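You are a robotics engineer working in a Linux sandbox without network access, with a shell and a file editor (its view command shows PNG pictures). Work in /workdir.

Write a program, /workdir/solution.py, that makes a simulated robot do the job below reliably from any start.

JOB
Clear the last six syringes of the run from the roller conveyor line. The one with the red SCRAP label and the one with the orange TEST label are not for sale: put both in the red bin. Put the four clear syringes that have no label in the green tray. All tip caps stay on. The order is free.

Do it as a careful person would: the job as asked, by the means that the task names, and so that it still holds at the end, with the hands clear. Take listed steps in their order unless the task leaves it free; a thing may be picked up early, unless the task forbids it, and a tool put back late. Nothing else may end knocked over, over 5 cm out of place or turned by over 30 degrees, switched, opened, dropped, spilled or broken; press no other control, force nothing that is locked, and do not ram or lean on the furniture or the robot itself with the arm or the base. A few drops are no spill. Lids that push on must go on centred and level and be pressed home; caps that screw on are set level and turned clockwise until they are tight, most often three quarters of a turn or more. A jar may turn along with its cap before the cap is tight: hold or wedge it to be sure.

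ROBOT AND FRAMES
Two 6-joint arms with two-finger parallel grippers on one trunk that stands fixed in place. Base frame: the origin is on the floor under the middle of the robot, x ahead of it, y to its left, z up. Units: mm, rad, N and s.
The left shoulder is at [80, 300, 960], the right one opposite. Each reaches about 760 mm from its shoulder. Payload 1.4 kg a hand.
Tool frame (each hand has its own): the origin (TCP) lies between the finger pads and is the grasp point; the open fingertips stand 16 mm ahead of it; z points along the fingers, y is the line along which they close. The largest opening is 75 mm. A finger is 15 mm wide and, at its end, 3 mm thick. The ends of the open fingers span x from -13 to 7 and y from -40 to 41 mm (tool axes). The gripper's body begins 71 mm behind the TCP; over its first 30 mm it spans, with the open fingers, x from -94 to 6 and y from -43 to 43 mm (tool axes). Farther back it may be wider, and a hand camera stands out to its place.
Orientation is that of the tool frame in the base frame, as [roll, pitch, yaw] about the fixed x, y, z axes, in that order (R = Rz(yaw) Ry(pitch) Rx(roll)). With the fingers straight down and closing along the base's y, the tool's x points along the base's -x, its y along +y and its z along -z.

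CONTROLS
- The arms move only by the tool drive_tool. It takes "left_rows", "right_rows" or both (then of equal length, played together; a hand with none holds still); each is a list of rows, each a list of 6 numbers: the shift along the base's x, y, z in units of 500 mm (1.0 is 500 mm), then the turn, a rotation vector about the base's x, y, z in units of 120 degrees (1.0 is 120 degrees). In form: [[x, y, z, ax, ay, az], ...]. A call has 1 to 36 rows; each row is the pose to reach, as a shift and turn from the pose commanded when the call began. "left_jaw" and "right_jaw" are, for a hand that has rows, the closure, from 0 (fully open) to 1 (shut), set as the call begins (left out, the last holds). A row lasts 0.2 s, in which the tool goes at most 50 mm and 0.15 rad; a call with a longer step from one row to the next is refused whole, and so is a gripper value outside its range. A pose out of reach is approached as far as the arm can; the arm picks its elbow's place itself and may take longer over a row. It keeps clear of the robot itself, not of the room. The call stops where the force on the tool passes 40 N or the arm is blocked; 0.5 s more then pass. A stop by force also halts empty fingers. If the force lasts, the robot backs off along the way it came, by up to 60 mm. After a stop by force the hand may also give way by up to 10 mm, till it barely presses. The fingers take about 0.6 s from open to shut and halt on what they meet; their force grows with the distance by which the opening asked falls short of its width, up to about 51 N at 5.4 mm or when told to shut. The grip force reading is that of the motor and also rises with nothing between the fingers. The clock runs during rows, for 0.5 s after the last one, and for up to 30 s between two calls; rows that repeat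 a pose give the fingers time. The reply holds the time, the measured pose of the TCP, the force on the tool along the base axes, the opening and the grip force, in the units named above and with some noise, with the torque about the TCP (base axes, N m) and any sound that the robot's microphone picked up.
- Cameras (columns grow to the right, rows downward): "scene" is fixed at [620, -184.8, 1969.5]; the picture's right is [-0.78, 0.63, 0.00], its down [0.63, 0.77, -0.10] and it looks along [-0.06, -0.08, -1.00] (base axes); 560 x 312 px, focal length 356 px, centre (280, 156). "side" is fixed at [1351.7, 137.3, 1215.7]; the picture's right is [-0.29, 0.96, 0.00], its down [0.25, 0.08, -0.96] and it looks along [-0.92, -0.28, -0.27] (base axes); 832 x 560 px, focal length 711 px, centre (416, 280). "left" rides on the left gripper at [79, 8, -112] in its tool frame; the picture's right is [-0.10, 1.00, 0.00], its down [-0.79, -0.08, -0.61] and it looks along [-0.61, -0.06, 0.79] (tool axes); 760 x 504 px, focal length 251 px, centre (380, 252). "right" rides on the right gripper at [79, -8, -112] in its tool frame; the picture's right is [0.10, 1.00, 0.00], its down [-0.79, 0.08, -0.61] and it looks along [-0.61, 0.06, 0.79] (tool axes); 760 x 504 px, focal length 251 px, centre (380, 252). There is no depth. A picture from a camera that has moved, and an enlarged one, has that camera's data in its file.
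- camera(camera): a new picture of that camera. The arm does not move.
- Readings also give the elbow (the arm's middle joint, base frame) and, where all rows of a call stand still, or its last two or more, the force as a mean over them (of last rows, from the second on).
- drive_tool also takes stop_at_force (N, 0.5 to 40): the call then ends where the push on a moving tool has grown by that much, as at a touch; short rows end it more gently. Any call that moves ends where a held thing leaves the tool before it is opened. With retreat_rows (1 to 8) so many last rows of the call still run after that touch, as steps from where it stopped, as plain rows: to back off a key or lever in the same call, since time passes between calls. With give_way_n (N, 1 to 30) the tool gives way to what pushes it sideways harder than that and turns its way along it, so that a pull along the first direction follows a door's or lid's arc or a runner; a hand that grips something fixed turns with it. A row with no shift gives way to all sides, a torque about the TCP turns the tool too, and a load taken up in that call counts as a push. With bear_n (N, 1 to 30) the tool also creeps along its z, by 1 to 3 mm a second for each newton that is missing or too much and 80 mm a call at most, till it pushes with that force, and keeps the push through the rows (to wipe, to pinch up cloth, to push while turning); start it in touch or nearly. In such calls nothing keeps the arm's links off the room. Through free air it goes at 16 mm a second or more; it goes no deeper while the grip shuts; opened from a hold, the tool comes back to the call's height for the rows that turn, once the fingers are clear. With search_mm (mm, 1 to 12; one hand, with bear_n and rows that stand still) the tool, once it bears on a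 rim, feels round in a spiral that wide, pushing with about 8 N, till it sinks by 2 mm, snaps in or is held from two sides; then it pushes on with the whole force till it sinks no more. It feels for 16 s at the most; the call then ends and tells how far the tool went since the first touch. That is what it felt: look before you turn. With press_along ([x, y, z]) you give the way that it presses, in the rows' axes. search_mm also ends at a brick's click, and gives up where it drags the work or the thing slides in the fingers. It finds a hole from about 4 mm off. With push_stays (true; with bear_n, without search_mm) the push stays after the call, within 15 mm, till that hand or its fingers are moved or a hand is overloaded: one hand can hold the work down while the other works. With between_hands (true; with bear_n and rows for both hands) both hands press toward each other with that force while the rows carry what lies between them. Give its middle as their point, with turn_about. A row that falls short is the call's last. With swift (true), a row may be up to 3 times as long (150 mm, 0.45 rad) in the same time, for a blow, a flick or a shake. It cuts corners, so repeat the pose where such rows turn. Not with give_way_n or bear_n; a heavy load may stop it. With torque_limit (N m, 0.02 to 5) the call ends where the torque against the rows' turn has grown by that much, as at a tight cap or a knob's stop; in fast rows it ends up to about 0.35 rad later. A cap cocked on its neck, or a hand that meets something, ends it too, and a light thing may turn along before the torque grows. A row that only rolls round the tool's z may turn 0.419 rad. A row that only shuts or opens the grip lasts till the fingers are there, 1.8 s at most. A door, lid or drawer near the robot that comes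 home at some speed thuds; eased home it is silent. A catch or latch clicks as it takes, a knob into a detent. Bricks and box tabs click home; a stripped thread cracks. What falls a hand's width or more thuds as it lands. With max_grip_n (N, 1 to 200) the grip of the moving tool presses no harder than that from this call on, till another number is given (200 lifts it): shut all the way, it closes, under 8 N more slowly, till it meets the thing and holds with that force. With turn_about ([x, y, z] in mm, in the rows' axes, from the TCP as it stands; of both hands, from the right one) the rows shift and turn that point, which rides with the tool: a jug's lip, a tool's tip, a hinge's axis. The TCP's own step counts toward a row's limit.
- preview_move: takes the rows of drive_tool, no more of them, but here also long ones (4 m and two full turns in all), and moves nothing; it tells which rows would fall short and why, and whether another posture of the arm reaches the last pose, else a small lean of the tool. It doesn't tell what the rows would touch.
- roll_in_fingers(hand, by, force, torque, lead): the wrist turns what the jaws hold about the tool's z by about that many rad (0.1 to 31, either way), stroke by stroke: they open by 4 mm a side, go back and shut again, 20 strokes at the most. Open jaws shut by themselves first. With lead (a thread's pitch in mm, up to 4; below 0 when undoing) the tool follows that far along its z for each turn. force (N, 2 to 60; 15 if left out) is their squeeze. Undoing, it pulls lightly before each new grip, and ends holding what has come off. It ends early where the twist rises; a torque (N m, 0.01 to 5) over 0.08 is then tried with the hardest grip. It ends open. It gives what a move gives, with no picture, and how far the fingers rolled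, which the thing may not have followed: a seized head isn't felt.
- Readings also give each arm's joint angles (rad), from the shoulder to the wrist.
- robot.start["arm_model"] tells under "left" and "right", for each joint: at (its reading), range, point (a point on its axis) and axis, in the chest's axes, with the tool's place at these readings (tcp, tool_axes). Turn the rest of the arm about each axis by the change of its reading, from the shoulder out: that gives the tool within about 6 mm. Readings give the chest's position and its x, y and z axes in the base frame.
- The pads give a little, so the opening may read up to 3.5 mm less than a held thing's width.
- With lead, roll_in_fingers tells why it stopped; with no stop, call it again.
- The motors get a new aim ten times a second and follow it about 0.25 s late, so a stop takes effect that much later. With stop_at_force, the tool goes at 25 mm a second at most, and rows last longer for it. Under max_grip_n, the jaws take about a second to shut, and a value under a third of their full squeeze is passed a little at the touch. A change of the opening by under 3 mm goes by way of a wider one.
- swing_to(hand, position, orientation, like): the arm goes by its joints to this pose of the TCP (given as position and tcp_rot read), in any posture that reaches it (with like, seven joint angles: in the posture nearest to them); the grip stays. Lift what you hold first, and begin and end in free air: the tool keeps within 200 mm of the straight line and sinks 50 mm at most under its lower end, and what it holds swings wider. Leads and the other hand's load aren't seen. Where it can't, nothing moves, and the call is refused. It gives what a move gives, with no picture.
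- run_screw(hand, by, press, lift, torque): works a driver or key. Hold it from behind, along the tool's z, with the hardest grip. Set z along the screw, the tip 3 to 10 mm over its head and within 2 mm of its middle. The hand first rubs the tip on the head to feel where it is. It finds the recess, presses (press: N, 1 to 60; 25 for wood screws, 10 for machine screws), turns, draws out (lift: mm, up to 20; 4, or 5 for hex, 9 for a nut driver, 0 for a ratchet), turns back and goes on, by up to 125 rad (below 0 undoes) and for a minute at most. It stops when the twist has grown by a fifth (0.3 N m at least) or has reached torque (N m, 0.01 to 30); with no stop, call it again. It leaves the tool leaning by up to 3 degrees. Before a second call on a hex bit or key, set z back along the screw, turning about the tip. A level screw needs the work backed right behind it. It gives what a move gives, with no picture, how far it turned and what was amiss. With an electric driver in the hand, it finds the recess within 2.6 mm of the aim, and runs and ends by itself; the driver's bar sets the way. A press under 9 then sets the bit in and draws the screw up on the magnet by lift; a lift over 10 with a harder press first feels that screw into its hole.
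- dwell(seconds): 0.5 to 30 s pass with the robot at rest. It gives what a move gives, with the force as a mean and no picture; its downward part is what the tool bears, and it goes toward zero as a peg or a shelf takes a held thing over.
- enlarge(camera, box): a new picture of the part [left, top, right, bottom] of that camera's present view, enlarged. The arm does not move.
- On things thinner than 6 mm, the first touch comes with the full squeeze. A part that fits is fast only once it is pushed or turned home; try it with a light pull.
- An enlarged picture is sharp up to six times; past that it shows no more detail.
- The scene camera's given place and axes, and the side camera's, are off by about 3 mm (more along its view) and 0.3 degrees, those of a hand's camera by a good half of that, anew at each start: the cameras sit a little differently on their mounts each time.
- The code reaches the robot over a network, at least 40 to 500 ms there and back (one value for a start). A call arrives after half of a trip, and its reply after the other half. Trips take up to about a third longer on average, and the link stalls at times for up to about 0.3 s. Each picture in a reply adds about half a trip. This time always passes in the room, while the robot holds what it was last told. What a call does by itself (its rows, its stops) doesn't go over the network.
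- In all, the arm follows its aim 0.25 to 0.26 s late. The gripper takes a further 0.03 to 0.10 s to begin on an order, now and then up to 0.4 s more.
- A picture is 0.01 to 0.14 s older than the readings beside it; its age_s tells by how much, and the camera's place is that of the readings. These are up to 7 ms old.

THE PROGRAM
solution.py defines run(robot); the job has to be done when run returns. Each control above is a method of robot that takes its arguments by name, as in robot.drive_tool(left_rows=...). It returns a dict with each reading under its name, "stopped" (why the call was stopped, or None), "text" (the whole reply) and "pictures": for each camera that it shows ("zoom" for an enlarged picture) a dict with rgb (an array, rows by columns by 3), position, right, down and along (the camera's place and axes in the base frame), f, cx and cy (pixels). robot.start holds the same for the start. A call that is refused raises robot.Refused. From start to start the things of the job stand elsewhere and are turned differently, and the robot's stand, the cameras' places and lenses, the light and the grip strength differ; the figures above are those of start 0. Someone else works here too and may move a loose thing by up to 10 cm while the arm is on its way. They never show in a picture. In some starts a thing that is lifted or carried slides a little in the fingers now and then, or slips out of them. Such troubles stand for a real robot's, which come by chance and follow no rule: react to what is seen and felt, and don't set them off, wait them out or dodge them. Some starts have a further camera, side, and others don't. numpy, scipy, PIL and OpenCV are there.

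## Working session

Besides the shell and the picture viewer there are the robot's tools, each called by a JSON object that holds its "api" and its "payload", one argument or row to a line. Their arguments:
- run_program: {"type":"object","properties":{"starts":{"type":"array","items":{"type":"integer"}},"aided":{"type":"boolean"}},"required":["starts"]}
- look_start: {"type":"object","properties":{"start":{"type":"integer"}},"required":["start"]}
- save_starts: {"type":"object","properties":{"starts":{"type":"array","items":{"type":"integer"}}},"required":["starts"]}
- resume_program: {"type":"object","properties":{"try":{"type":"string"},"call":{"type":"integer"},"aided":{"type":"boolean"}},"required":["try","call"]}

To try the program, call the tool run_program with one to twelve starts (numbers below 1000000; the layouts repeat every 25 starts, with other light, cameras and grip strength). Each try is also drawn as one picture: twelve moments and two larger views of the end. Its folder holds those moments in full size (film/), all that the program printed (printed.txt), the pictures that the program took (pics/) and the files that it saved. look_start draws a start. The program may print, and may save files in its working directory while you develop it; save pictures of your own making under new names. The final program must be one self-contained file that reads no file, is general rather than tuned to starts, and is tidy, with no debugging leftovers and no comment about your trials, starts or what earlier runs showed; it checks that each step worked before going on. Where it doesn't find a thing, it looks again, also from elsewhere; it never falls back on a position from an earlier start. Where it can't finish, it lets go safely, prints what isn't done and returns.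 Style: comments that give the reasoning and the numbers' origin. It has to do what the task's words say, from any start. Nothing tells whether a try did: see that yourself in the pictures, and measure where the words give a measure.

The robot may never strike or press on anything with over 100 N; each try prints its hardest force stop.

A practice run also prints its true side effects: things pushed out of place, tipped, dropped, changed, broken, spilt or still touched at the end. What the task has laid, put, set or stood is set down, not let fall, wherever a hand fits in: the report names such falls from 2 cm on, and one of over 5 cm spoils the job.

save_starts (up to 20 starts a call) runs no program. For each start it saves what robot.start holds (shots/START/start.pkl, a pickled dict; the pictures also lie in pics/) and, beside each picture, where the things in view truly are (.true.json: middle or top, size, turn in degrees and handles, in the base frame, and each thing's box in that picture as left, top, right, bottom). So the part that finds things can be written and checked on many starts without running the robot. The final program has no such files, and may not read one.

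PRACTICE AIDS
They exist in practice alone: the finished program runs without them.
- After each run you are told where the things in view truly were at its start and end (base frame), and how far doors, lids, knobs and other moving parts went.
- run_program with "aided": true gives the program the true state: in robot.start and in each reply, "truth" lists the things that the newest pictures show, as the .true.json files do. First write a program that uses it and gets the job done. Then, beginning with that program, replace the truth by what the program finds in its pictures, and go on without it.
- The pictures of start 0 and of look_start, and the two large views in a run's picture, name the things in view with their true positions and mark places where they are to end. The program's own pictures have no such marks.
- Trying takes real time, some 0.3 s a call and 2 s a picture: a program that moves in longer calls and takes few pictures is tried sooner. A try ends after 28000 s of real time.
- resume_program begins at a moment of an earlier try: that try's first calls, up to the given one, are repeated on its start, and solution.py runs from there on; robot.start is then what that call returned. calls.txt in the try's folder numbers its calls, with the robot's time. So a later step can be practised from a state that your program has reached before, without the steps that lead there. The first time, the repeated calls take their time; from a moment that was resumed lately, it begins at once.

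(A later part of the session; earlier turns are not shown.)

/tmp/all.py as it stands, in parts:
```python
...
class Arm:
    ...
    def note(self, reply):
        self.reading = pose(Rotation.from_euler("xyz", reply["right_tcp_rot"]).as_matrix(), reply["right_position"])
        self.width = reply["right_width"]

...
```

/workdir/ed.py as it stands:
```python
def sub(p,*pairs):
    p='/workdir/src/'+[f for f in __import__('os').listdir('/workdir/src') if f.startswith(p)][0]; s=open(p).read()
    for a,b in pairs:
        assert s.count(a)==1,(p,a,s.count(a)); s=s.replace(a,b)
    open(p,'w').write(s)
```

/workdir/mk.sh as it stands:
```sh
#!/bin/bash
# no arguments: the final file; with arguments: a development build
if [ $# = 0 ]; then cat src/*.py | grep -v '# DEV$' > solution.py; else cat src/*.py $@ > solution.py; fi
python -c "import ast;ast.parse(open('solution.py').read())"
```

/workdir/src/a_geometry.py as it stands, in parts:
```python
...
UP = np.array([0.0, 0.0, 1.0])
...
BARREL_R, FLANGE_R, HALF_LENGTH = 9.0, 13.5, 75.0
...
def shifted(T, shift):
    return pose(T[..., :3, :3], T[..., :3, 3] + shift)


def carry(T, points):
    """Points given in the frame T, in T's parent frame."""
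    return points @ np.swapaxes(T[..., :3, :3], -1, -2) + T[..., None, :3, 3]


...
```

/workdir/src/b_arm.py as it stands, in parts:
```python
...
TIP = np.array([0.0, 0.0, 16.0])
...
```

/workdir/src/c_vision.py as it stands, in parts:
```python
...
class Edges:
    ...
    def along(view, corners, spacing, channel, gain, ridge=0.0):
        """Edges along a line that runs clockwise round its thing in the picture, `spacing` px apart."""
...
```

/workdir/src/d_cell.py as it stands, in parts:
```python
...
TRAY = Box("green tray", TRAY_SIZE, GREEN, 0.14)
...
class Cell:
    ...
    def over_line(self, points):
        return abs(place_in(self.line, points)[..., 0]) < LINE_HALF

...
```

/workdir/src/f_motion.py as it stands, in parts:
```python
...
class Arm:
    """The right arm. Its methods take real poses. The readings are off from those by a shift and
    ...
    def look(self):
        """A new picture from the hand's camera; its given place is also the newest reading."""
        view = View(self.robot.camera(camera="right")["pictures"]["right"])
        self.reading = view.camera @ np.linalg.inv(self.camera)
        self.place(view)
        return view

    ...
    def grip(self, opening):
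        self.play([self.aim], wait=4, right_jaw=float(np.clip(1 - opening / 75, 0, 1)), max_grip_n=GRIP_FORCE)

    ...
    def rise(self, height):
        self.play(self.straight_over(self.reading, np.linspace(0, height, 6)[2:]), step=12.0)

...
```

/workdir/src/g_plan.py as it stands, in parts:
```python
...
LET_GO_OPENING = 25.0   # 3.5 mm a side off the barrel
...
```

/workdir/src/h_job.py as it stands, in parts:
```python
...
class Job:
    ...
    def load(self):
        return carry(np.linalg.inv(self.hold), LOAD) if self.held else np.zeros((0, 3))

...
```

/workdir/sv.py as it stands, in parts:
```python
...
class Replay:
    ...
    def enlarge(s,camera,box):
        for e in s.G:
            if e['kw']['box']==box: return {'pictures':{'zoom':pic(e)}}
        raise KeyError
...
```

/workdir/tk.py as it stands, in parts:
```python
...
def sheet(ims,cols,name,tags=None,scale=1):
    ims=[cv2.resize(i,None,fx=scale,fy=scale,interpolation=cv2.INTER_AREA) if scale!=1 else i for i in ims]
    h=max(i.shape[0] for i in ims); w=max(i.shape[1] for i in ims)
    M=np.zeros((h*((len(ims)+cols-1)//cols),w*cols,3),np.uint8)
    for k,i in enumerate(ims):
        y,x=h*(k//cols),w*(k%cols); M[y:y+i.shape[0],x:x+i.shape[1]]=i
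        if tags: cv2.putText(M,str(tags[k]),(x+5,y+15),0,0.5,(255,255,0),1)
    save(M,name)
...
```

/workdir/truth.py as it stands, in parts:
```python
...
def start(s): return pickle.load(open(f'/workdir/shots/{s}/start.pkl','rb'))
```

View /workdir/view/a.png

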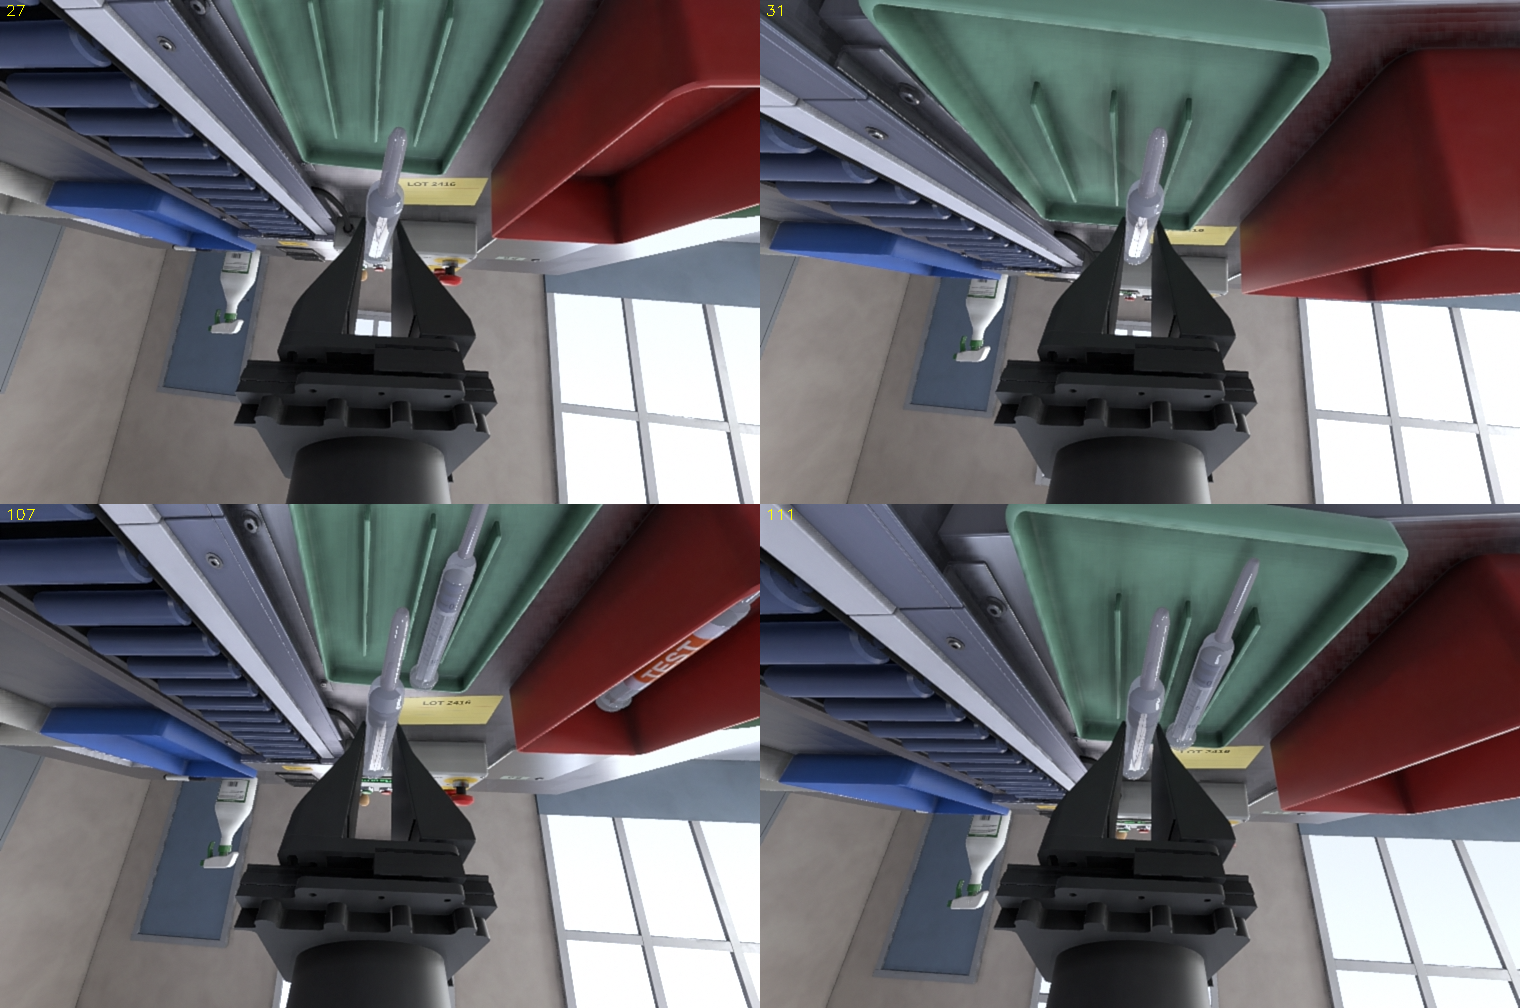

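```bash
cd /workdir && cp solution.py old/final_d_copy.py && cat > solution.py <<'E'
def run(robot):
    print({k:v for k,v in robot.start.items() if k.startswith('right_') or k in('time','stopped')})
    print(robot.start.get('text'))
    r=robot.camera(camera='right')
    s=robot.camera(camera='scene')['pictures']['scene']
    import numpy as np
    d=np.array([608,-349,880.])-s['position']; u=s['cx']+s['f']*(d@s['right'])/(d@s['along']); v=s['cy']+s['f']*(d@s['down'])/(d@s['along'])
    robot.enlarge(camera='scene',box=[int(u-70),int(v-45),int(u+70),int(v+45)])
    try:
        s=robot.camera(camera='side')['pictures']['side']
        d=np.array([608,-349,880.])-s['position']; u=s['cx']+s['f']*(d@s['right'])/(d@s['along']); v=s['cy']+s['f']*(d@s['down'])/(d@s['along'])
        robot.enlarge(camera='side',box=[int(u-100),int(v-80),int(u+100),int(v+55)])
    except Exception as e: print(e)
E
```

```text
(no output)
```

{"api": "resume_program", "payload": {
  "try": "031_start430",
  "call": 97
}}

```text
start 430: the program ran to its end; ended at 138 s after 5 calls; force stops 0; side effects: syringe is still touched; picture: runs/032_start430/film.png
truly, at the start (base frame, mm): syringe middle [521.0, -568.0, 890.0], turned 0.0 degrees; syringe tray middle [608.0, -349.0, 870.0], turned -97.0 degrees; syringe middle [394.0, -567.0, 890.0], turned 0.0 degrees; syringe middle [331.0, -566.0, 890.0], turned 0.0 degrees; syringe middle [267.0, -567.0, 890.0], turned 0.0 degrees; test syringe middle [458.0, -563.0, 890.0], turned 180.0 degrees; reject bin middle [635.0, -175.0, 897.0], turned 90.0 degrees; scrap syringe middle [204.0, -563.0, 890.0], turned 180.0 degrees; syringe plunger middle [204.0, -584.0, 890.0], slid to -0.0 (shut 0.0, open 66.0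); tip cap middle [203.0, -497.0, 890.0], turned 180.0 degrees; syringe plunger middle [267.0, -588.0, 890.0], slid to 0.0 (shut 0.0, open 66.0); tip cap middle [267.0, -501.0, 891.0], turned 0.0 degrees; syringe plunger middle [331.0, -587.0, 890.0], slid to 0.0 (shut 0.0, open 66.0); tip cap middle [331.0, -500.0, 891.0], turned 0.0 degrees; roller chain middle [346.0, -560.0, 879.0], slid to -0.0 (shut -4.0, open 36.0); syringe plunger middle [394.0, -588.0, 890.0], slid to -0.0 (shut 0.0, open 66.0)
truly, at the end (base frame, mm): syringe middle [620.0, -328.0, 875.0], turned 85.0 degrees; syringe tray middle [608.0, -349.0, 870.0], turned -97.0 degrees; syringe middle [618.0, -367.0, 875.0], turned 80.0 degrees; syringe middle [331.0, -566.0, 890.0], turned 0.0 degrees; syringe middle [267.0, -567.0, 890.0], turned 0.0 degrees; test syringe middle [652.0, -141.0, 875.0], turned -85.0 degrees; reject bin middle [634.0, -173.0, 897.0], turned 89.0 degrees; scrap syringe middle [204.0, -563.0, 890.0], turned -180.0 degrees; syringe plunger middle [639.0, -370.0, 876.0], slid to 0.0 (shut 0.0, open 66.0); syringe plunger middle [641.0, -331.0, 876.0], slid to -0.0 (shut 0.0, open 66.0); tip cap middle [552.0, -359.0, 872.0], turned 80.0 degrees; tip cap middle [555.0, -322.0, 872.0], turned 85.0 degrees; batch card middle [780.0, -295.0, 860.0], turned 94.0 degrees; tip cap middle [586.0, -145.0, 872.0], turned -85.0 degrees; syringe plunger middle [673.0, -140.0, 876.0], slid to -0.0 (shut 0.0, open 66.0); tip cap middle [331.0, -500.0, 891.0], turned 0.0 degrees
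truly, parts that move: syringe plunger slides from 0 (shut) to 66 (open) mm: -0 at the start, -0 to -0 on the way, -0 at the end; roller chain slides from -4 (shut) to 36 (open) mm: -0 at the start, -0 to -0 on the way, -0 at the end; conveyor emergency stop slides from 0 (shut) to 8 (open) mm: 0 at the start, 0 to 0 on the way, 0 at the end; speed dial turns from 0 (shut) to 100 (open) degrees: 50 at the start, 50 to 50 on the way, 50 at the end
{'stopped': None, 'time': 136.7, 'right_position': [605.4, -363.9, 889.0], 'right_tcp_rot': [3.105, 0.52, 2.967], 'right_ft_force': [5.9, -2.0, 1.7], 'right_moment': [0.0, 0.09, -0.04], 'right_width': 17.0, 'right_finger_force': 25.7, 'right_joint angles': [-0.124, 0.838, 0.0, 1.044, 0.74, 1.559, 0.044], 'right_elbow': [273.1, -328.7, 1136.8]}
time: 136.7
left_position: [398.5, 298.9, 885.7]
left_tcp_rot: [-3.136, 0.009, 3.135]
left_ft_force: [-0.5, -0.2, 0.2]
left_moment: [0.0, -0.02, -0.01]
left_width: 75.0
left_finger_force: 0.2
left_joint angles: [0.002, 0.463, 0.0, 1.628, 1.042, 1.564, -0.005]
left_elbow: [200.3, 301.0, 1195.5]
right_position: [605.4, -363.9, 889.0]
right_tcp_rot: [3.105, 0.52, 2.967]
right_ft_force: [5.9, -2.0, 1.7]
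right_moment: [0.0, 0.09, -0.04]
right_width: 17.0
right_finger_force: 25.7
right_joint angles: [-0.124, 0.838, 0.0, 1.044, 0.74, 1.559, 0.044]
right_elbow: [273.1, -328.7, 1136.8]
right joints allow a turn about the tool's z of: [2.094, -2.094]
chest position: [-0.1, 0.2, 960.0]
chest axes: [[1.0, 0.0, 0.0], [0.0, 1.0, 0.0], [0.0, 0.0, 1.0]]
```

{"api": "resume_program", "payload": {
  "try": "031_start430",
  "call": 98
}}

```text
start 430: the program ran to its end; ended at 140 s after 5 calls; force stops 0; side effects: tray is still touched; picture: runs/033_start430/film.png
truly, at the start (base frame, mm): syringe middle [521.0, -568.0, 890.0], turned 0.0 degrees; syringe tray middle [608.0, -349.0, 870.0], turned -97.0 degrees; syringe middle [394.0, -567.0, 890.0], turned 0.0 degrees; syringe middle [331.0, -566.0, 890.0], turned 0.0 degrees; syringe middle [267.0, -567.0, 890.0], turned 0.0 degrees; test syringe middle [458.0, -563.0, 890.0], turned 180.0 degrees; reject bin middle [635.0, -175.0, 897.0], turned 90.0 degrees; scrap syringe middle [204.0, -563.0, 890.0], turned 180.0 degrees; syringe plunger middle [204.0, -584.0, 890.0], slid to -0.0 (shut 0.0, open 66.0); tip cap middle [203.0, -497.0, 890.0], turned 180.0 degrees; syringe plunger middle [267.0, -588.0, 890.0], slid to 0.0 (shut 0.0, open 66.0); tip cap middle [267.0, -501.0, 891.0], turned 0.0 degrees; syringe plunger middle [331.0, -587.0, 890.0], slid to 0.0 (shut 0.0, open 66.0); tip cap middle [331.0, -500.0, 891.0], turned 0.0 degrees; roller chain middle [346.0, -560.0, 879.0], slid to -0.0 (shut -4.0, open 36.0); syringe plunger middle [394.0, -588.0, 890.0], slid to -0.0 (shut 0.0, open 66.0)
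truly, at the end (base frame, mm): syringe middle [620.0, -328.0, 875.0], turned 84.0 degrees; syringe tray middle [608.0, -349.0, 870.0], turned -97.0 degrees; syringe middle [618.0, -366.0, 875.0], turned 80.0 degrees; syringe middle [331.0, -566.0, 890.0], turned 0.0 degrees; syringe middle [267.0, -567.0, 890.0], turned 0.0 degrees; test syringe middle [652.0, -141.0, 875.0], turned -85.0 degrees; reject bin middle [634.0, -173.0, 897.0], turned 89.0 degrees; scrap syringe middle [204.0, -563.0, 890.0], turned -180.0 degrees; syringe plunger middle [639.0, -369.0, 876.0], slid to 0.0 (shut 0.0, open 66.0); syringe plunger middle [641.0, -330.0, 876.0], slid to -0.0 (shut 0.0, open 66.0); tip cap middle [552.0, -358.0, 872.0], turned 80.0 degrees; tip cap middle [555.0, -321.0, 872.0], turned 84.0 degrees; batch card middle [780.0, -295.0, 860.0], turned 94.0 degrees; tip cap middle [586.0, -145.0, 872.0], turned -85.0 degrees; syringe plunger middle [673.0, -140.0, 876.0], slid to -0.0 (shut 0.0, open 66.0); tip cap middle [331.0, -500.0, 891.0], turned 0.0 degrees
truly, parts that move: syringe plunger slides from 0 (shut) to 66 (open) mm: -0 at the start, -0 to -0 on the way, -0 at the end; roller chain slides from -4 (shut) to 36 (open) mm: -0 at the start, -0 to -0 on the way, -0 at the end
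{'stopped': None, 'time': 139.2, 'right_position': [605.2, -365.2, 888.5], 'right_tcp_rot': [3.107, 0.519, 2.966], 'right_ft_force': [1.4, -0.4, -0.1], 'right_mean force': [1.03, -0.44, 0.16], 'right_moment': [-0.01, 0.02, -0.03], 'right_width': 24.5, 'right_finger_force': 0.1, 'right_joint angles': [-0.126, 0.838, 0.0, 1.044, 0.74, 1.56, 0.044], 'right_elbow': [275.5, -325.9, 1139.5]}
time: 139.2
left_position: [398.5, 298.9, 885.7]
left_tcp_rot: [-3.136, 0.009, 3.135]
left_ft_force: [-0.5, -0.2, 0.2]
left_mean force: [0.01, -0.11, -0.08]
left_moment: [-0.06, 0.01, 0.0]
left_width: 75.0
left_finger_force: 0.0
left_joint angles: [0.002, 0.463, 0.0, 1.628, 1.042, 1.564, -0.005]
left_elbow: [200.3, 301.0, 1195.5]
right_position: [605.2, -365.2, 888.5]
right_tcp_rot: [3.107, 0.519, 2.966]
right_ft_force: [1.4, -0.4, -0.1]
right_mean force: [1.03, -0.44, 0.16]
right_moment: [-0.01, 0.02, -0.03]
right_width: 24.5
right_finger_force: 0.1
right_joint angles: [-0.126, 0.838, 0.0, 1.044, 0.74, 1.56, 0.044]
right_elbow: [275.5, -325.9, 1139.5]
right joints allow a turn about the tool's z of: [2.094, -2.094]
chest position: [-0.1, 0.2, 960.0]
chest axes: [[1.0, 0.0, 0.0], [0.0, 1.0, 0.0], [0.0, 0.0, 1.0]]
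```

{"api": "resume_program", "payload": {
  "try": "031_start430",
  "call": 99
}}

```text
start 430: the program ran to its end; ended at 142 s after 5 calls; force stops 0; side effects: tray was pushed out of place; tray is still touched; picture: runs/034_start430/film.png
truly, at the start (base frame, mm): syringe middle [521.0, -568.0, 890.0], turned 0.0 degrees; syringe tray middle [608.0, -349.0, 870.0], turned -97.0 degrees; syringe middle [394.0, -567.0, 890.0], turned 0.0 degrees; syringe middle [331.0, -566.0, 890.0], turned 0.0 degrees; syringe middle [267.0, -567.0, 890.0], turned 0.0 degrees; test syringe middle [458.0, -563.0, 890.0], turned 180.0 degrees; reject bin middle [635.0, -175.0, 897.0], turned 90.0 degrees; scrap syringe middle [204.0, -563.0, 890.0], turned 180.0 degrees; syringe plunger middle [204.0, -584.0, 890.0], slid to -0.0 (shut 0.0, open 66.0); tip cap middle [203.0, -497.0, 890.0], turned 180.0 degrees; syringe plunger middle [267.0, -588.0, 890.0], slid to 0.0 (shut 0.0, open 66.0); tip cap middle [267.0, -501.0, 891.0], turned 0.0 degrees; syringe plunger middle [331.0, -587.0, 890.0], slid to 0.0 (shut 0.0, open 66.0); tip cap middle [331.0, -500.0, 891.0], turned 0.0 degrees; roller chain middle [346.0, -560.0, 879.0], slid to -0.0 (shut -4.0, open 36.0); syringe plunger middle [394.0, -588.0, 890.0], slid to -0.0 (shut 0.0, open 66.0)
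truly, at the end (base frame, mm): syringe middle [618.0, -328.0, 920.0], turned 84.0 degrees; syringe tray middle [606.0, -349.0, 915.0], turned -97.0 degrees; syringe middle [616.0, -366.0, 920.0], turned 80.0 degrees; syringe middle [331.0, -566.0, 890.0], turned 0.0 degrees; syringe middle [267.0, -567.0, 890.0], turned 0.0 degrees; test syringe middle [652.0, -141.0, 875.0], turned -85.0 degrees; reject bin middle [634.0, -173.0, 897.0], turned 89.0 degrees; scrap syringe middle [204.0, -563.0, 890.0], turned -180.0 degrees; syringe plunger middle [636.0, -368.0, 920.0], slid to 0.0 (shut 0.0, open 66.0); syringe plunger middle [639.0, -330.0, 920.0], slid to 0.0 (shut 0.0, open 66.0); tip cap middle [550.0, -358.0, 917.0], turned 80.0 degrees; tip cap middle [552.0, -321.0, 917.0], turned 84.0 degrees; batch card middle [780.0, -295.0, 860.0], turned 94.0 degrees; tip cap middle [586.0, -145.0, 872.0], turned -85.0 degrees; syringe plunger middle [673.0, -140.0, 876.0], slid to -0.0 (shut 0.0, open 66.0); tip cap middle [331.0, -500.0, 891.0], turned 0.0 degrees
truly, parts that move: syringe plunger slides from 0 (shut) to 66 (open) mm: -0 at the start, -0 to -0 on the way, -0 at the end; roller chain slides from -4 (shut) to 36 (open) mm: -0 at the start, -0 to -0 on the way, -0 at the end
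{'stopped': None, 'time': 140.9, 'right_position': [603.3, -364.4, 933.7], 'right_tcp_rot': [3.107, 0.512, 2.967], 'right_ft_force': [3.8, -1.4, 0.9], 'right_moment': [0.01, 0.04, 0.01], 'right_width': 24.7, 'right_finger_force': 0.1, 'right_joint angles': [-0.124, 0.843, 0.0, 0.852, 0.934, 1.56, 0.044], 'right_elbow': [275.1, -328.7, 1134.8]}
time: 140.9
left_position: [398.5, 298.9, 885.7]
left_tcp_rot: [-3.136, 0.009, 3.135]
left_ft_force: [-0.5, -0.2, 0.2]
left_moment: [0.0, -0.02, -0.01]
left_width: 75.0
left_finger_force: 0.2
left_joint angles: [0.002, 0.463, 0.0, 1.628, 1.042, 1.564, -0.005]
left_elbow: [200.3, 301.0, 1195.5]
right_position: [603.3, -364.4, 933.7]
right_tcp_rot: [3.107, 0.512, 2.967]
right_ft_force: [3.8, -1.4, 0.9]
right_moment: [0.01, 0.04, 0.01]
right_width: 24.7
right_finger_force: 0.1
right_joint angles: [-0.124, 0.843, 0.0, 0.852, 0.934, 1.56, 0.044]
right_elbow: [275.1, -328.7, 1134.8]
right joints allow a turn about the tool's z of: [1.92, -2.094]
chest position: [-0.1, 0.2, 960.0]
chest axes: [[1.0, 0.0, 0.0], [0.0, 1.0, 0.0], [0.0, 0.0, 1.0]]
```

```bash
cd /workdir && ./mk.sh && md5sum solution.py; ls runs/032_start430/pics runs/033_start430/pics runs/034_start430/pics | grep png | tr '\n' ' '; python3 -c "
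import tk,numpy as np,glob
from PIL import Image
ims=[]
for r in (32,33,34):
    f=sorted(glob.glob(f'runs/0{r}_start430/pics/*_right.png'))[-1]; ims.append(np.array(Image.open(f).convert('RGB'))[40:300,230:530].repeat(2,0).repeat(2,1))
for r in (32,33,34):
    f=sorted(glob.glob(f'runs/0{r}_start430/pics/*_zoom.png'))[-1]; ims.append(np.array(Image.open(f).convert('RGB').resize((600,405))))
tk.sheet(ims,3,'a',tags=[97,98,99]*2,scale=0.85)
"
```

```text
5b8a5a926494318dd4f364905140415c  solution.py
117_right.png 118_scene.png 119_zoom.png 120_side.png 121_zoom.png 119_right.png 120_scene.png 121_zoom.png 122_side.png 123_zoom.png 120_right.png 121_scene.png 122_zoom.png 123_side.png 124_zoom.png 
```

View /workdir/view/a.png

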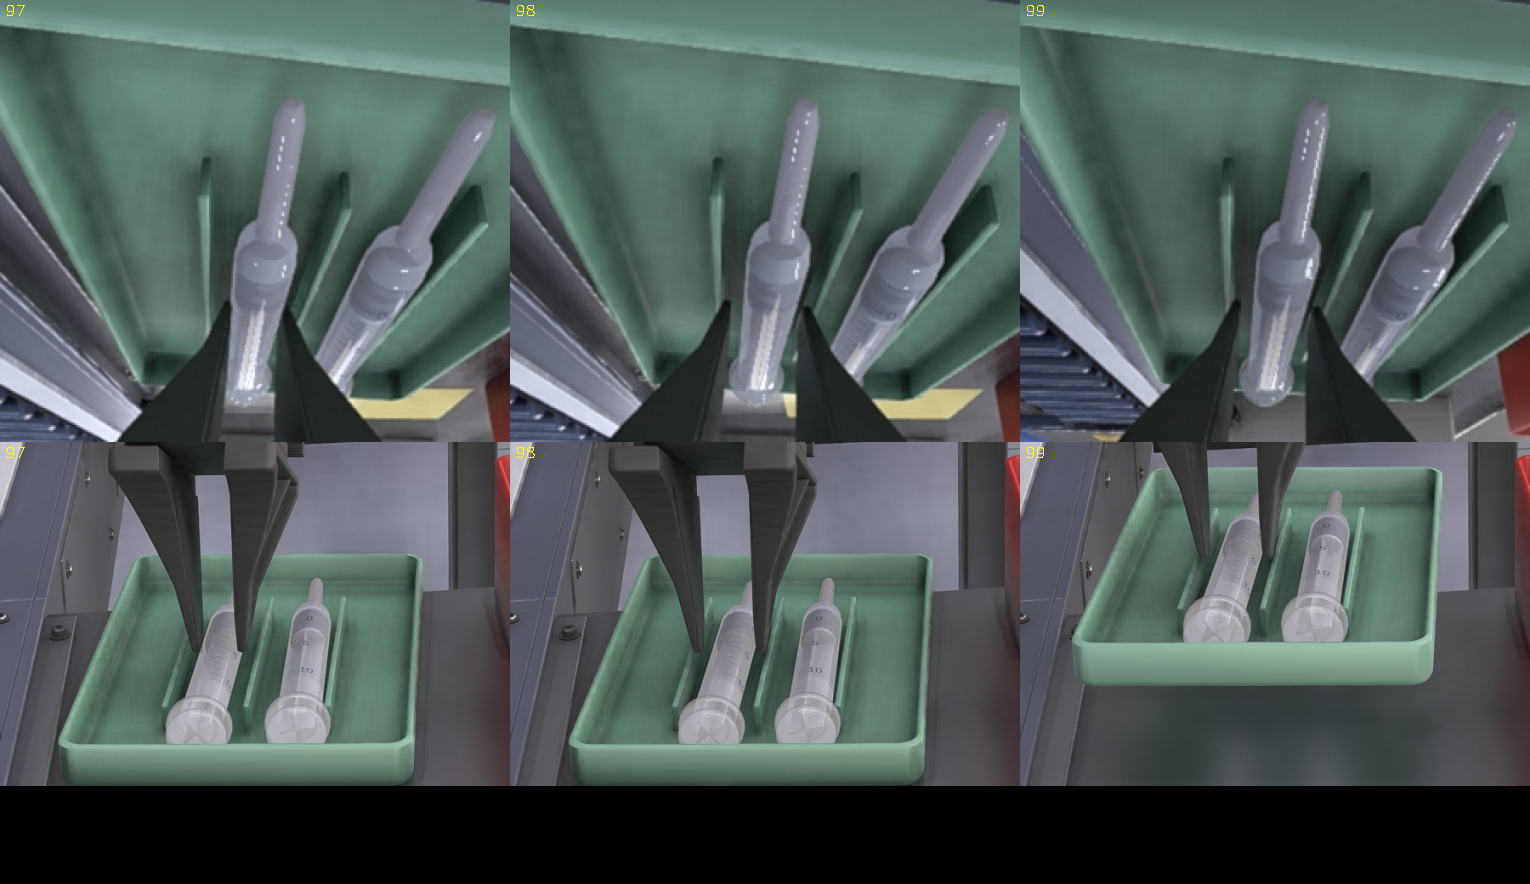

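```bash
cd /workdir && cp -r src old/v25_before_wedge && cat ed.py && python3 - <<'E'
from ed import sub
sub('f',('''    def straight_over(self, reading, heights):''','''    def let_loose(self, opening):
        """Open the fingers, then bring them back by 3.5 mm, though not onto a barrel. Within a lane
        of the tray they open only to about 24.5 mm; left wedged there, they would lift the tray."""
        self.grip(opening)
        self.grip(max(self.width - 3.5, 2 * BARREL_R + 0.5))

    def straight_over(self, reading, heights):'''))
sub('h',('''        arm.grip(LET_GO_OPENING)
        if arm.width < LET_GO_OPENING - 1.2:
            # Something holds the fingers from outside, and would be lifted along.
            arm.grip(arm.width - 3.2)
''','''        arm.let_loose(LET_GO_OPENING)
'''),('''            self.arm.grip(max(self.arm.width + 8, LET_GO_OPENING))''','''            self.arm.let_loose(max(self.arm.width + 8, LET_GO_OPENING))'''))
sub('g',('''    # Only the promising poses are worth the test of the whole hand. The fingertips must stay over
    # the tray's ribs: opened within a lane, they would wedge there and lift the tray.''','''    # Only the promising poses are worth the test of the whole hand. By that test the fingertips
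    # stay over the tray's ribs, since a lane has little room for them to open.'''))
E
cat > x_wedge.py <<'E'

def run(robot):
    arm=Arm(robot); print(arm.width,arm.reading[:3,3])
    arm.let_loose(LET_GO_OPENING); print(arm.width,arm.reading[:3,3])
    arm.rise(45); print(arm.width,arm.reading[:3,3]); arm.look()
E
cat src/*.py | grep -v '# DEV$' > solution.py; cat x_wedge.py >> solution.py; diff <(cat old/v25_before_wedge/*.py) <(cat src/*.py)
```

```text
def sub(p,*pairs):
    p='/workdir/src/'+[f for f in __import__('os').listdir('/workdir/src') if f.startswith(p)][0]; s=open(p).read()
    for a,b in pairs:
        assert s.count(a)==1,(p,a,s.count(a)); s=s.replace(a,b)
    open(p,'w').write(s)
1051a1052,1057
>     def let_loose(self, opening):
>         """Open the fingers, then bring them back by 3.5 mm, though not onto a barrel. Within a lane
>         of the tray they open only to about 24.5 mm; left wedged there, they would lift the tray."""
>         self.grip(opening)
>         self.grip(max(self.width - 3.5, 2 * BARREL_R + 0.5))
> Traceback (most recent call last):
  File "<stdin>", line 9, in <module>
  File "/workdir/ed.py", line 4, in sub
    assert s.count(a)==1,(p,a,s.count(a)); s=s.replace(a,b)
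           ^^^^^^^^^^^^^
AssertionError: ('/workdir/src/h_job.py', '        arm.grip(LET_GO_OPENING)\n        if arm.width < LET_GO_OPENING - 1.2:\n            # Something holds the fingers from outside, and would be lifted along.\n            arm.grip(arm.width - 3.2)\n', 0)
```

{"api": "resume_program", "payload": {
  "try": "031_start430",
  "call": 97
}}

```text
start 430: the program crashed; ended at 137 s after 0 calls; force stops 0; side effects: syringe is still touched; picture: runs/035_start430/film.png
truly, at the start (base frame, mm): syringe middle [521.0, -568.0, 890.0], turned 0.0 degrees; syringe tray middle [608.0, -349.0, 870.0], turned -97.0 degrees; syringe middle [394.0, -567.0, 890.0], turned 0.0 degrees; syringe middle [331.0, -566.0, 890.0], turned 0.0 degrees; syringe middle [267.0, -567.0, 890.0], turned 0.0 degrees; test syringe middle [458.0, -563.0, 890.0], turned 180.0 degrees; reject bin middle [635.0, -175.0, 897.0], turned 90.0 degrees; scrap syringe middle [204.0, -563.0, 890.0], turned 180.0 degrees; syringe plunger middle [204.0, -584.0, 890.0], slid to -0.0 (shut 0.0, open 66.0); tip cap middle [203.0, -497.0, 890.0], turned 180.0 degrees; syringe plunger middle [267.0, -588.0, 890.0], slid to 0.0 (shut 0.0, open 66.0); tip cap middle [267.0, -501.0, 891.0], turned 0.0 degrees; syringe plunger middle [331.0, -587.0, 890.0], slid to 0.0 (shut 0.0, open 66.0); tip cap middle [331.0, -500.0, 891.0], turned 0.0 degrees; roller chain middle [346.0, -560.0, 879.0], slid to -0.0 (shut -4.0, open 36.0); syringe plunger middle [394.0, -588.0, 890.0], slid to -0.0 (shut 0.0, open 66.0)
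truly, at the end (base frame, mm): syringe middle [620.0, -328.0, 875.0], turned 85.0 degrees; syringe tray middle [608.0, -349.0, 870.0], turned -97.0 degrees; syringe middle [618.0, -367.0, 875.0], turned 80.0 degrees; syringe middle [331.0, -566.0, 890.0], turned 0.0 degrees; syringe middle [267.0, -567.0, 890.0], turned 0.0 degrees; test syringe middle [652.0, -141.0, 875.0], turned -85.0 degrees; reject bin middle [634.0, -173.0, 897.0], turned 89.0 degrees; scrap syringe middle [204.0, -563.0, 890.0], turned -180.0 degrees; syringe plunger middle [639.0, -370.0, 876.0], slid to 0.0 (shut 0.0, open 66.0); syringe plunger middle [641.0, -331.0, 876.0], slid to -0.0 (shut 0.0, open 66.0); tip cap middle [552.0, -359.0, 872.0], turned 80.0 degrees; tip cap middle [555.0, -322.0, 872.0], turned 85.0 degrees; batch card middle [780.0, -295.0, 860.0], turned 94.0 degrees; tip cap middle [586.0, -145.0, 872.0], turned -85.0 degrees; syringe plunger middle [673.0, -140.0, 876.0], slid to -0.0 (shut 0.0, open 66.0); tip cap middle [331.0, -500.0, 891.0], turned 0.0 degrees
truly, parts that move: syringe plunger slides from 0 (shut) to 66 (open) mm: -0 at the start, -0 to -0 on the way, -0 at the end; roller chain slides from -4 (shut) to 36 (open) mm: -0 at the start, -0 to -0 on the way, -0 at the end
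Traceback (most recent call last):
  File "solution.py", line 1726, in run
    arm=Arm(robot); print(arm.width,arm.reading[:3,3])
  File "solution.py", line 972, in __init__
    view = View(robot.start["pictures"]["right"])
                ~~~~~~~~~~~~~~~~~~~~~~~^^^^^^^^^
KeyError: 'right'
```

```bash
cd /workdir && grep -n -B6 -A8 "LET_GO_OPENING - 1.2" src/h_job.py
```

```text
293-        if not arm.lower(release):
294-            self.cell.blocked.append((release @ np.linalg.inv(self.hold))[:3, 3])
295-            raise Trouble("something is in the way of the syringe")
296-        self.check_grip()
297-        arm.grip(LET_GO_OPENING)
298-        note("opened", arm.width)  # DEV
299:        if arm.width < LET_GO_OPENING - 1.2:
300-            # Something holds the fingers from outside, and would be lifted along.
301-            arm.grip(arm.width - 3.2)
302-        self.held = None
303-        arm.rise(top + 20)
304-
305-    def release_at(self, place, near=None):
306-        arm = self.arm
307-        (cost, release), = releases(arm, self.cell, place, self.hold[None], near)
```

```bash
cd /workdir && python3 - <<'E'
from ed import sub
sub('h',('''        arm.grip(LET_GO_OPENING)
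        note("opened", arm.width)  # DEV
        if arm.width < LET_GO_OPENING - 1.2:
            # Something holds the fingers from outside, and would be lifted along.
            arm.grip(arm.width - 3.2)
''','''        arm.let_loose(LET_GO_OPENING)
        note("opened", arm.width)  # DEV
'''),('''            self.arm.grip(max(self.arm.width + 8, LET_GO_OPENING))''','''            self.arm.let_loose(max(self.arm.width + 8, LET_GO_OPENING))'''))
sub('g',('''    # Only the promising poses are worth the test of the whole hand. The fingertips must stay over
    # the tray's ribs: opened within a lane, they would wedge there and lift the tray.''','''    # Only the promising poses are worth the test of the whole hand. By that test the fingertips
    # stay over the tray's ribs, since a lane has little room for them to open.'''))
E
python3 - <<'E'
import pickle,glob
s=pickle.load(open(sorted(glob.glob('/workdir/shots/*/start.pkl'))[0],'rb'))
open('/workdir/x_wedge.py','w').write('''

def run(robot):
    robot.start.setdefault("arm_model",%r)
    robot.start["pictures"]=robot.camera(camera="right")["pictures"]
    arm=Arm(robot); print(arm.width,arm.reading[:3,3])
    arm.let_loose(LET_GO_OPENING); print(arm.width,arm.reading[:3,3])
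    arm.rise(45); print(arm.width,arm.reading[:3,3]); arm.look()
'''%s['arm_model'])
E
cat src/*.py | grep -v '# DEV$' > solution.py; cat x_wedge.py >> solution.py; diff <(cat old/v25_before_wedge/*.py) <(cat src/*.py); head -c 400 x_wedge.py
```

```text
1051a1052,1057
>     def let_loose(self, opening):
>         """Open the fingers, then bring them back by 3.5 mm, though not onto a barrel. Within a lane
>         of the tray they open only to about 24.5 mm; left wedged there, they would lift the tray."""
>         self.grip(opening)
>         self.grip(max(self.width - 3.5, 2 * BARREL_R + 0.5))
> 
1227,1228c1233,1234
<     # Only the promising poses are worth the test of the whole hand. The fingertips must stay over
<     # the tray's ribs: opened within a lane, they would wedge there and lift the tray.
---
>     # Only the promising poses are worth the test of the whole hand. By that test the fingertips
>     # stay over the tray's ribs, since a lane has little room for them to open.
1567c1573
<         arm.grip(LET_GO_OPENING)
---
>         arm.let_loose(LET_GO_OPENING)
1569,1571d1574
<         if arm.width < LET_GO_OPENING - 1.2:
<             # Something holds the fingers from outside, and would be lifted along.
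<             arm.grip(arm.width - 3.2)
1644c1647
<             self.arm.grip(max(self.arm.width + 8, LET_GO_OPENING))
---
>             self.arm.let_loose(max(self.arm.width + 8, LET_GO_OPENING))


def run(robot):
    robot.start.setdefault("arm_model",{'left': {'at': [0.00017, 0.466, 0.0, 1.62577, 1.04947, 1.57865, -0.00541], 'range': [[-2.58309, 3.01942], [-1.53589, 2.05949], [0.0, 0.0], [0.03491, 3.05433], [-1.53589, 1.53589], [0.03491, 3.10669], [-2.05949, 2.05949]], 'point': [[60.0, 300.0, -40.9], [80.0, 300.0, 0.0], [80.0, 300.0, 0.0], [198.6, 300.0, 235.9], [441.0, 299.9, 166.0], [4
```

{"api": "resume_program", "payload": {
  "try": "031_start430",
  "call": 97
}}

```text
start 430: the program ran to its end; ended at 143 s after 5 calls; force stops 0; side effects: none; picture: runs/036_start430/film.png
truly, at the start (base frame, mm): syringe middle [521.0, -568.0, 890.0], turned 0.0 degrees; syringe tray middle [608.0, -349.0, 870.0], turned -97.0 degrees; syringe middle [394.0, -567.0, 890.0], turned 0.0 degrees; syringe middle [331.0, -566.0, 890.0], turned 0.0 degrees; syringe middle [267.0, -567.0, 890.0], turned 0.0 degrees; test syringe middle [458.0, -563.0, 890.0], turned 180.0 degrees; reject bin middle [635.0, -175.0, 897.0], turned 90.0 degrees; scrap syringe middle [204.0, -563.0, 890.0], turned 180.0 degrees; syringe plunger middle [204.0, -584.0, 890.0], slid to -0.0 (shut 0.0, open 66.0); tip cap middle [203.0, -497.0, 890.0], turned 180.0 degrees; syringe plunger middle [267.0, -588.0, 890.0], slid to 0.0 (shut 0.0, open 66.0); tip cap middle [267.0, -501.0, 891.0], turned 0.0 degrees; syringe plunger middle [331.0, -587.0, 890.0], slid to 0.0 (shut 0.0, open 66.0); tip cap middle [331.0, -500.0, 891.0], turned 0.0 degrees; roller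 chain middle [346.0, -560.0, 879.0], slid to -0.0 (shut -4.0, open 36.0); syringe plunger middle [394.0, -588.0, 890.0], slid to -0.0 (shut 0.0, open 66.0)
truly, at the end (base frame, mm): syringe middle [620.0, -328.0, 875.0], turned 84.0 degrees; syringe tray middle [608.0, -349.0, 870.0], turned -97.0 degrees; syringe middle [618.0, -367.0, 875.0], turned 80.0 degrees; syringe middle [331.0, -566.0, 890.0], turned 0.0 degrees; syringe middle [267.0, -567.0, 890.0], turned 0.0 degrees; test syringe middle [652.0, -141.0, 875.0], turned -85.0 degrees; reject bin middle [634.0, -173.0, 897.0], turned 89.0 degrees; scrap syringe middle [204.0, -563.0, 890.0], turned -180.0 degrees; syringe plunger middle [639.0, -369.0, 876.0], slid to 0.0 (shut 0.0, open 66.0); syringe plunger middle [641.0, -330.0, 876.0], slid to -0.0 (shut 0.0, open 66.0); tip cap middle [552.0, -359.0, 872.0], turned 80.0 degrees; tip cap middle [555.0, -321.0, 872.0], turned 84.0 degrees; batch card middle [780.0, -295.0, 860.0], turned 94.0 degrees; tip cap middle [586.0, -145.0, 872.0], turned -85.0 degrees; syringe plunger middle [673.0, -140.0, 876.0], slid to -0.0 (shut 0.0, open 66.0); tip cap middle [331.0, -500.0, 891.0], turned 0.0 degrees
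truly, parts that move: syringe plunger slides from 0 (shut) to 66 (open) mm: -0 at the start, -0 to -0 on the way, -0 at the end; roller chain slides from -4 (shut) to 36 (open) mm: -0 at the start, -0 to -0 on the way, -0 at the end
17.0 [ 605.4 -363.9  889. ]
19.3 [ 605.2 -364.9  888.7]
21.2 [ 604.8 -363.6  930.6]
```

```bash
cd /workdir && cat > solution.py <<'E'
def run(robot):
    Z=[[0]*6]
    def g(o,n=5,**k):
        r=robot.drive_tool(right_rows=Z*n,right_jaw=1-o/75,**k); return round(r['time'],1),r['right_width']
    for F in (30,200):
        for tgt in (21.5,21,22):
            print(F,tgt,g(15,max_grip_n=F),g(25,max_grip_n=F),g(tgt,max_grip_n=F),[ (lambda r:r['right_width'])(robot.dwell(seconds=0.5)) for _ in range(3)])
        print(F,'short',g(15,max_grip_n=F),g(25,max_grip_n=F),g(21.5,1,max_grip_n=F),[ (lambda r:r['right_width'])(robot.dwell(seconds=0.5)) for _ in range(3)])
        print(F,'direct',g(17,max_grip_n=F),g(21,max_grip_n=F),[ (lambda r:r['right_width'])(robot.dwell(seconds=0.5)) for _ in range(3)])
E
```

```text
(no output)
```

{"api": "resume_program", "payload": {
  "try": "031_start430",
  "call": 1
}}

```text
start 430: the program ran to its end; ended at 89 s after 58 calls; force stops 0; side effects: none; picture: runs/037_start430/film.png
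truly, at the start (base frame, mm): syringe middle [521.0, -568.0, 890.0], turned 0.0 degrees; syringe tray middle [608.0, -349.0, 870.0], turned -97.0 degrees; syringe middle [394.0, -567.0, 890.0], turned 0.0 degrees; syringe middle [331.0, -566.0, 890.0], turned 0.0 degrees; syringe middle [267.0, -567.0, 890.0], turned 0.0 degrees; test syringe middle [458.0, -563.0, 890.0], turned 180.0 degrees; reject bin middle [635.0, -175.0, 897.0], turned 90.0 degrees; scrap syringe middle [204.0, -563.0, 890.0], turned 180.0 degrees; syringe plunger middle [204.0, -584.0, 890.0], slid to -0.0 (shut 0.0, open 66.0); tip cap middle [203.0, -497.0, 890.0], turned 180.0 degrees; syringe plunger middle [267.0, -588.0, 890.0], slid to 0.0 (shut 0.0, open 66.0); tip cap middle [267.0, -501.0, 891.0], turned 0.0 degrees; syringe plunger middle [331.0, -587.0, 890.0], slid to 0.0 (shut 0.0, open 66.0); tip cap middle [331.0, -500.0, 891.0], turned 0.0 degrees; roller chain middle [346.0, -560.0, 879.0], slid to -0.0 (shut -4.0, open 36.0); syringe plunger middle [394.0, -588.0, 890.0], slid to -0.0 (shut 0.0, open 66.0)
truly, at the end (base frame, mm): syringe middle [521.0, -568.0, 890.0], turned 0.0 degrees; syringe tray middle [608.0, -349.0, 870.0], turned -97.0 degrees; syringe middle [394.0, -567.0, 890.0], turned 0.0 degrees; syringe middle [331.0, -566.0, 890.0], turned 0.0 degrees; syringe middle [267.0, -567.0, 890.0], turned 0.0 degrees; test syringe middle [458.0, -563.0, 890.0], turned 180.0 degrees; reject bin middle [635.0, -175.0, 897.0], turned 90.0 degrees; scrap syringe middle [204.0, -563.0, 890.0], turned 180.0 degrees; tip cap middle [203.0, -497.0, 890.0], turned 180.0 degrees; tip cap middle [267.0, -501.0, 891.0], turned 0.0 degrees; tip cap middle [331.0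, -500.0, 891.0], turned 0.0 degrees
truly, parts that move: syringe plunger slides from 0 (shut) to 66 (open) mm: -0 at the start, -0 to -0 on the way, -0 at the end; roller chain slides from -4 (shut) to 36 (open) mm: -0 at the start, -0 to -0 on the way, -0 at the end
30 21.5 (8.8, 15.2) (10.6, 25.3) (12.3, 21.4) [21.4, 21.4, 21.4]
30 21 (17.6, 15.4) (19.4, 25.0) (21.1, 21.6) [21.6, 21.6, 21.6]
30 22 (26.4, 14.6) (28.0, 24.8) (29.7, 21.7) [21.7, 21.7, 21.7]
30 short (35.0, 15.6) (36.8, 25.6) (37.7, 21.2) [21.2, 21.2, 21.2]
30 direct (43.0, 17.5) (44.6, 21.4) [21.4, 21.4, 21.4]
200 21.5 (49.9, 15.4) (51.6, 25.4) (53.2, 21.5) [21.5, 21.5, 21.5]
200 21 (58.5, 15.6) (60.4, 25.4) (62.3, 21.5) [21.5, 21.5, 21.5]
200 22 (67.4, 15.5) (69.2, 25.5) (70.9, 22.7) [22.7, 22.7, 22.7]
200 short (76.2, 15.4) (78.0, 25.4) (78.9, 21.4) [21.4, 21.4, 21.4]
200 direct (84.2, 17.9) (85.8, 21.5) [21.5, 21.5, 21.5]
```

```bash
cd /workdir && cat > x_deep.py <<'E'

_sd=Job.set_down
def set_down(s,release):
    if s.held.box is TRAY and not s.cell.over_line(release[:3,3]): release=shifted(release,-8*UP)
    _sd(s,release)
Job.set_down=set_down
_ll=Arm.let_loose
def let_loose(s,o):
    W=[]; g=s.grip
    def grip(x): g(x); W.append((round(x,1),s.width))
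    s.grip=grip; _ll(s,o); del s.grip
    print('loose',W,'tip z %.1f'%carry(s.pose,TIP[None])[0,2])
Arm.let_loose=let_loose
E
./mk.sh dev.py x_deep.py
```

```text
(no output)
```

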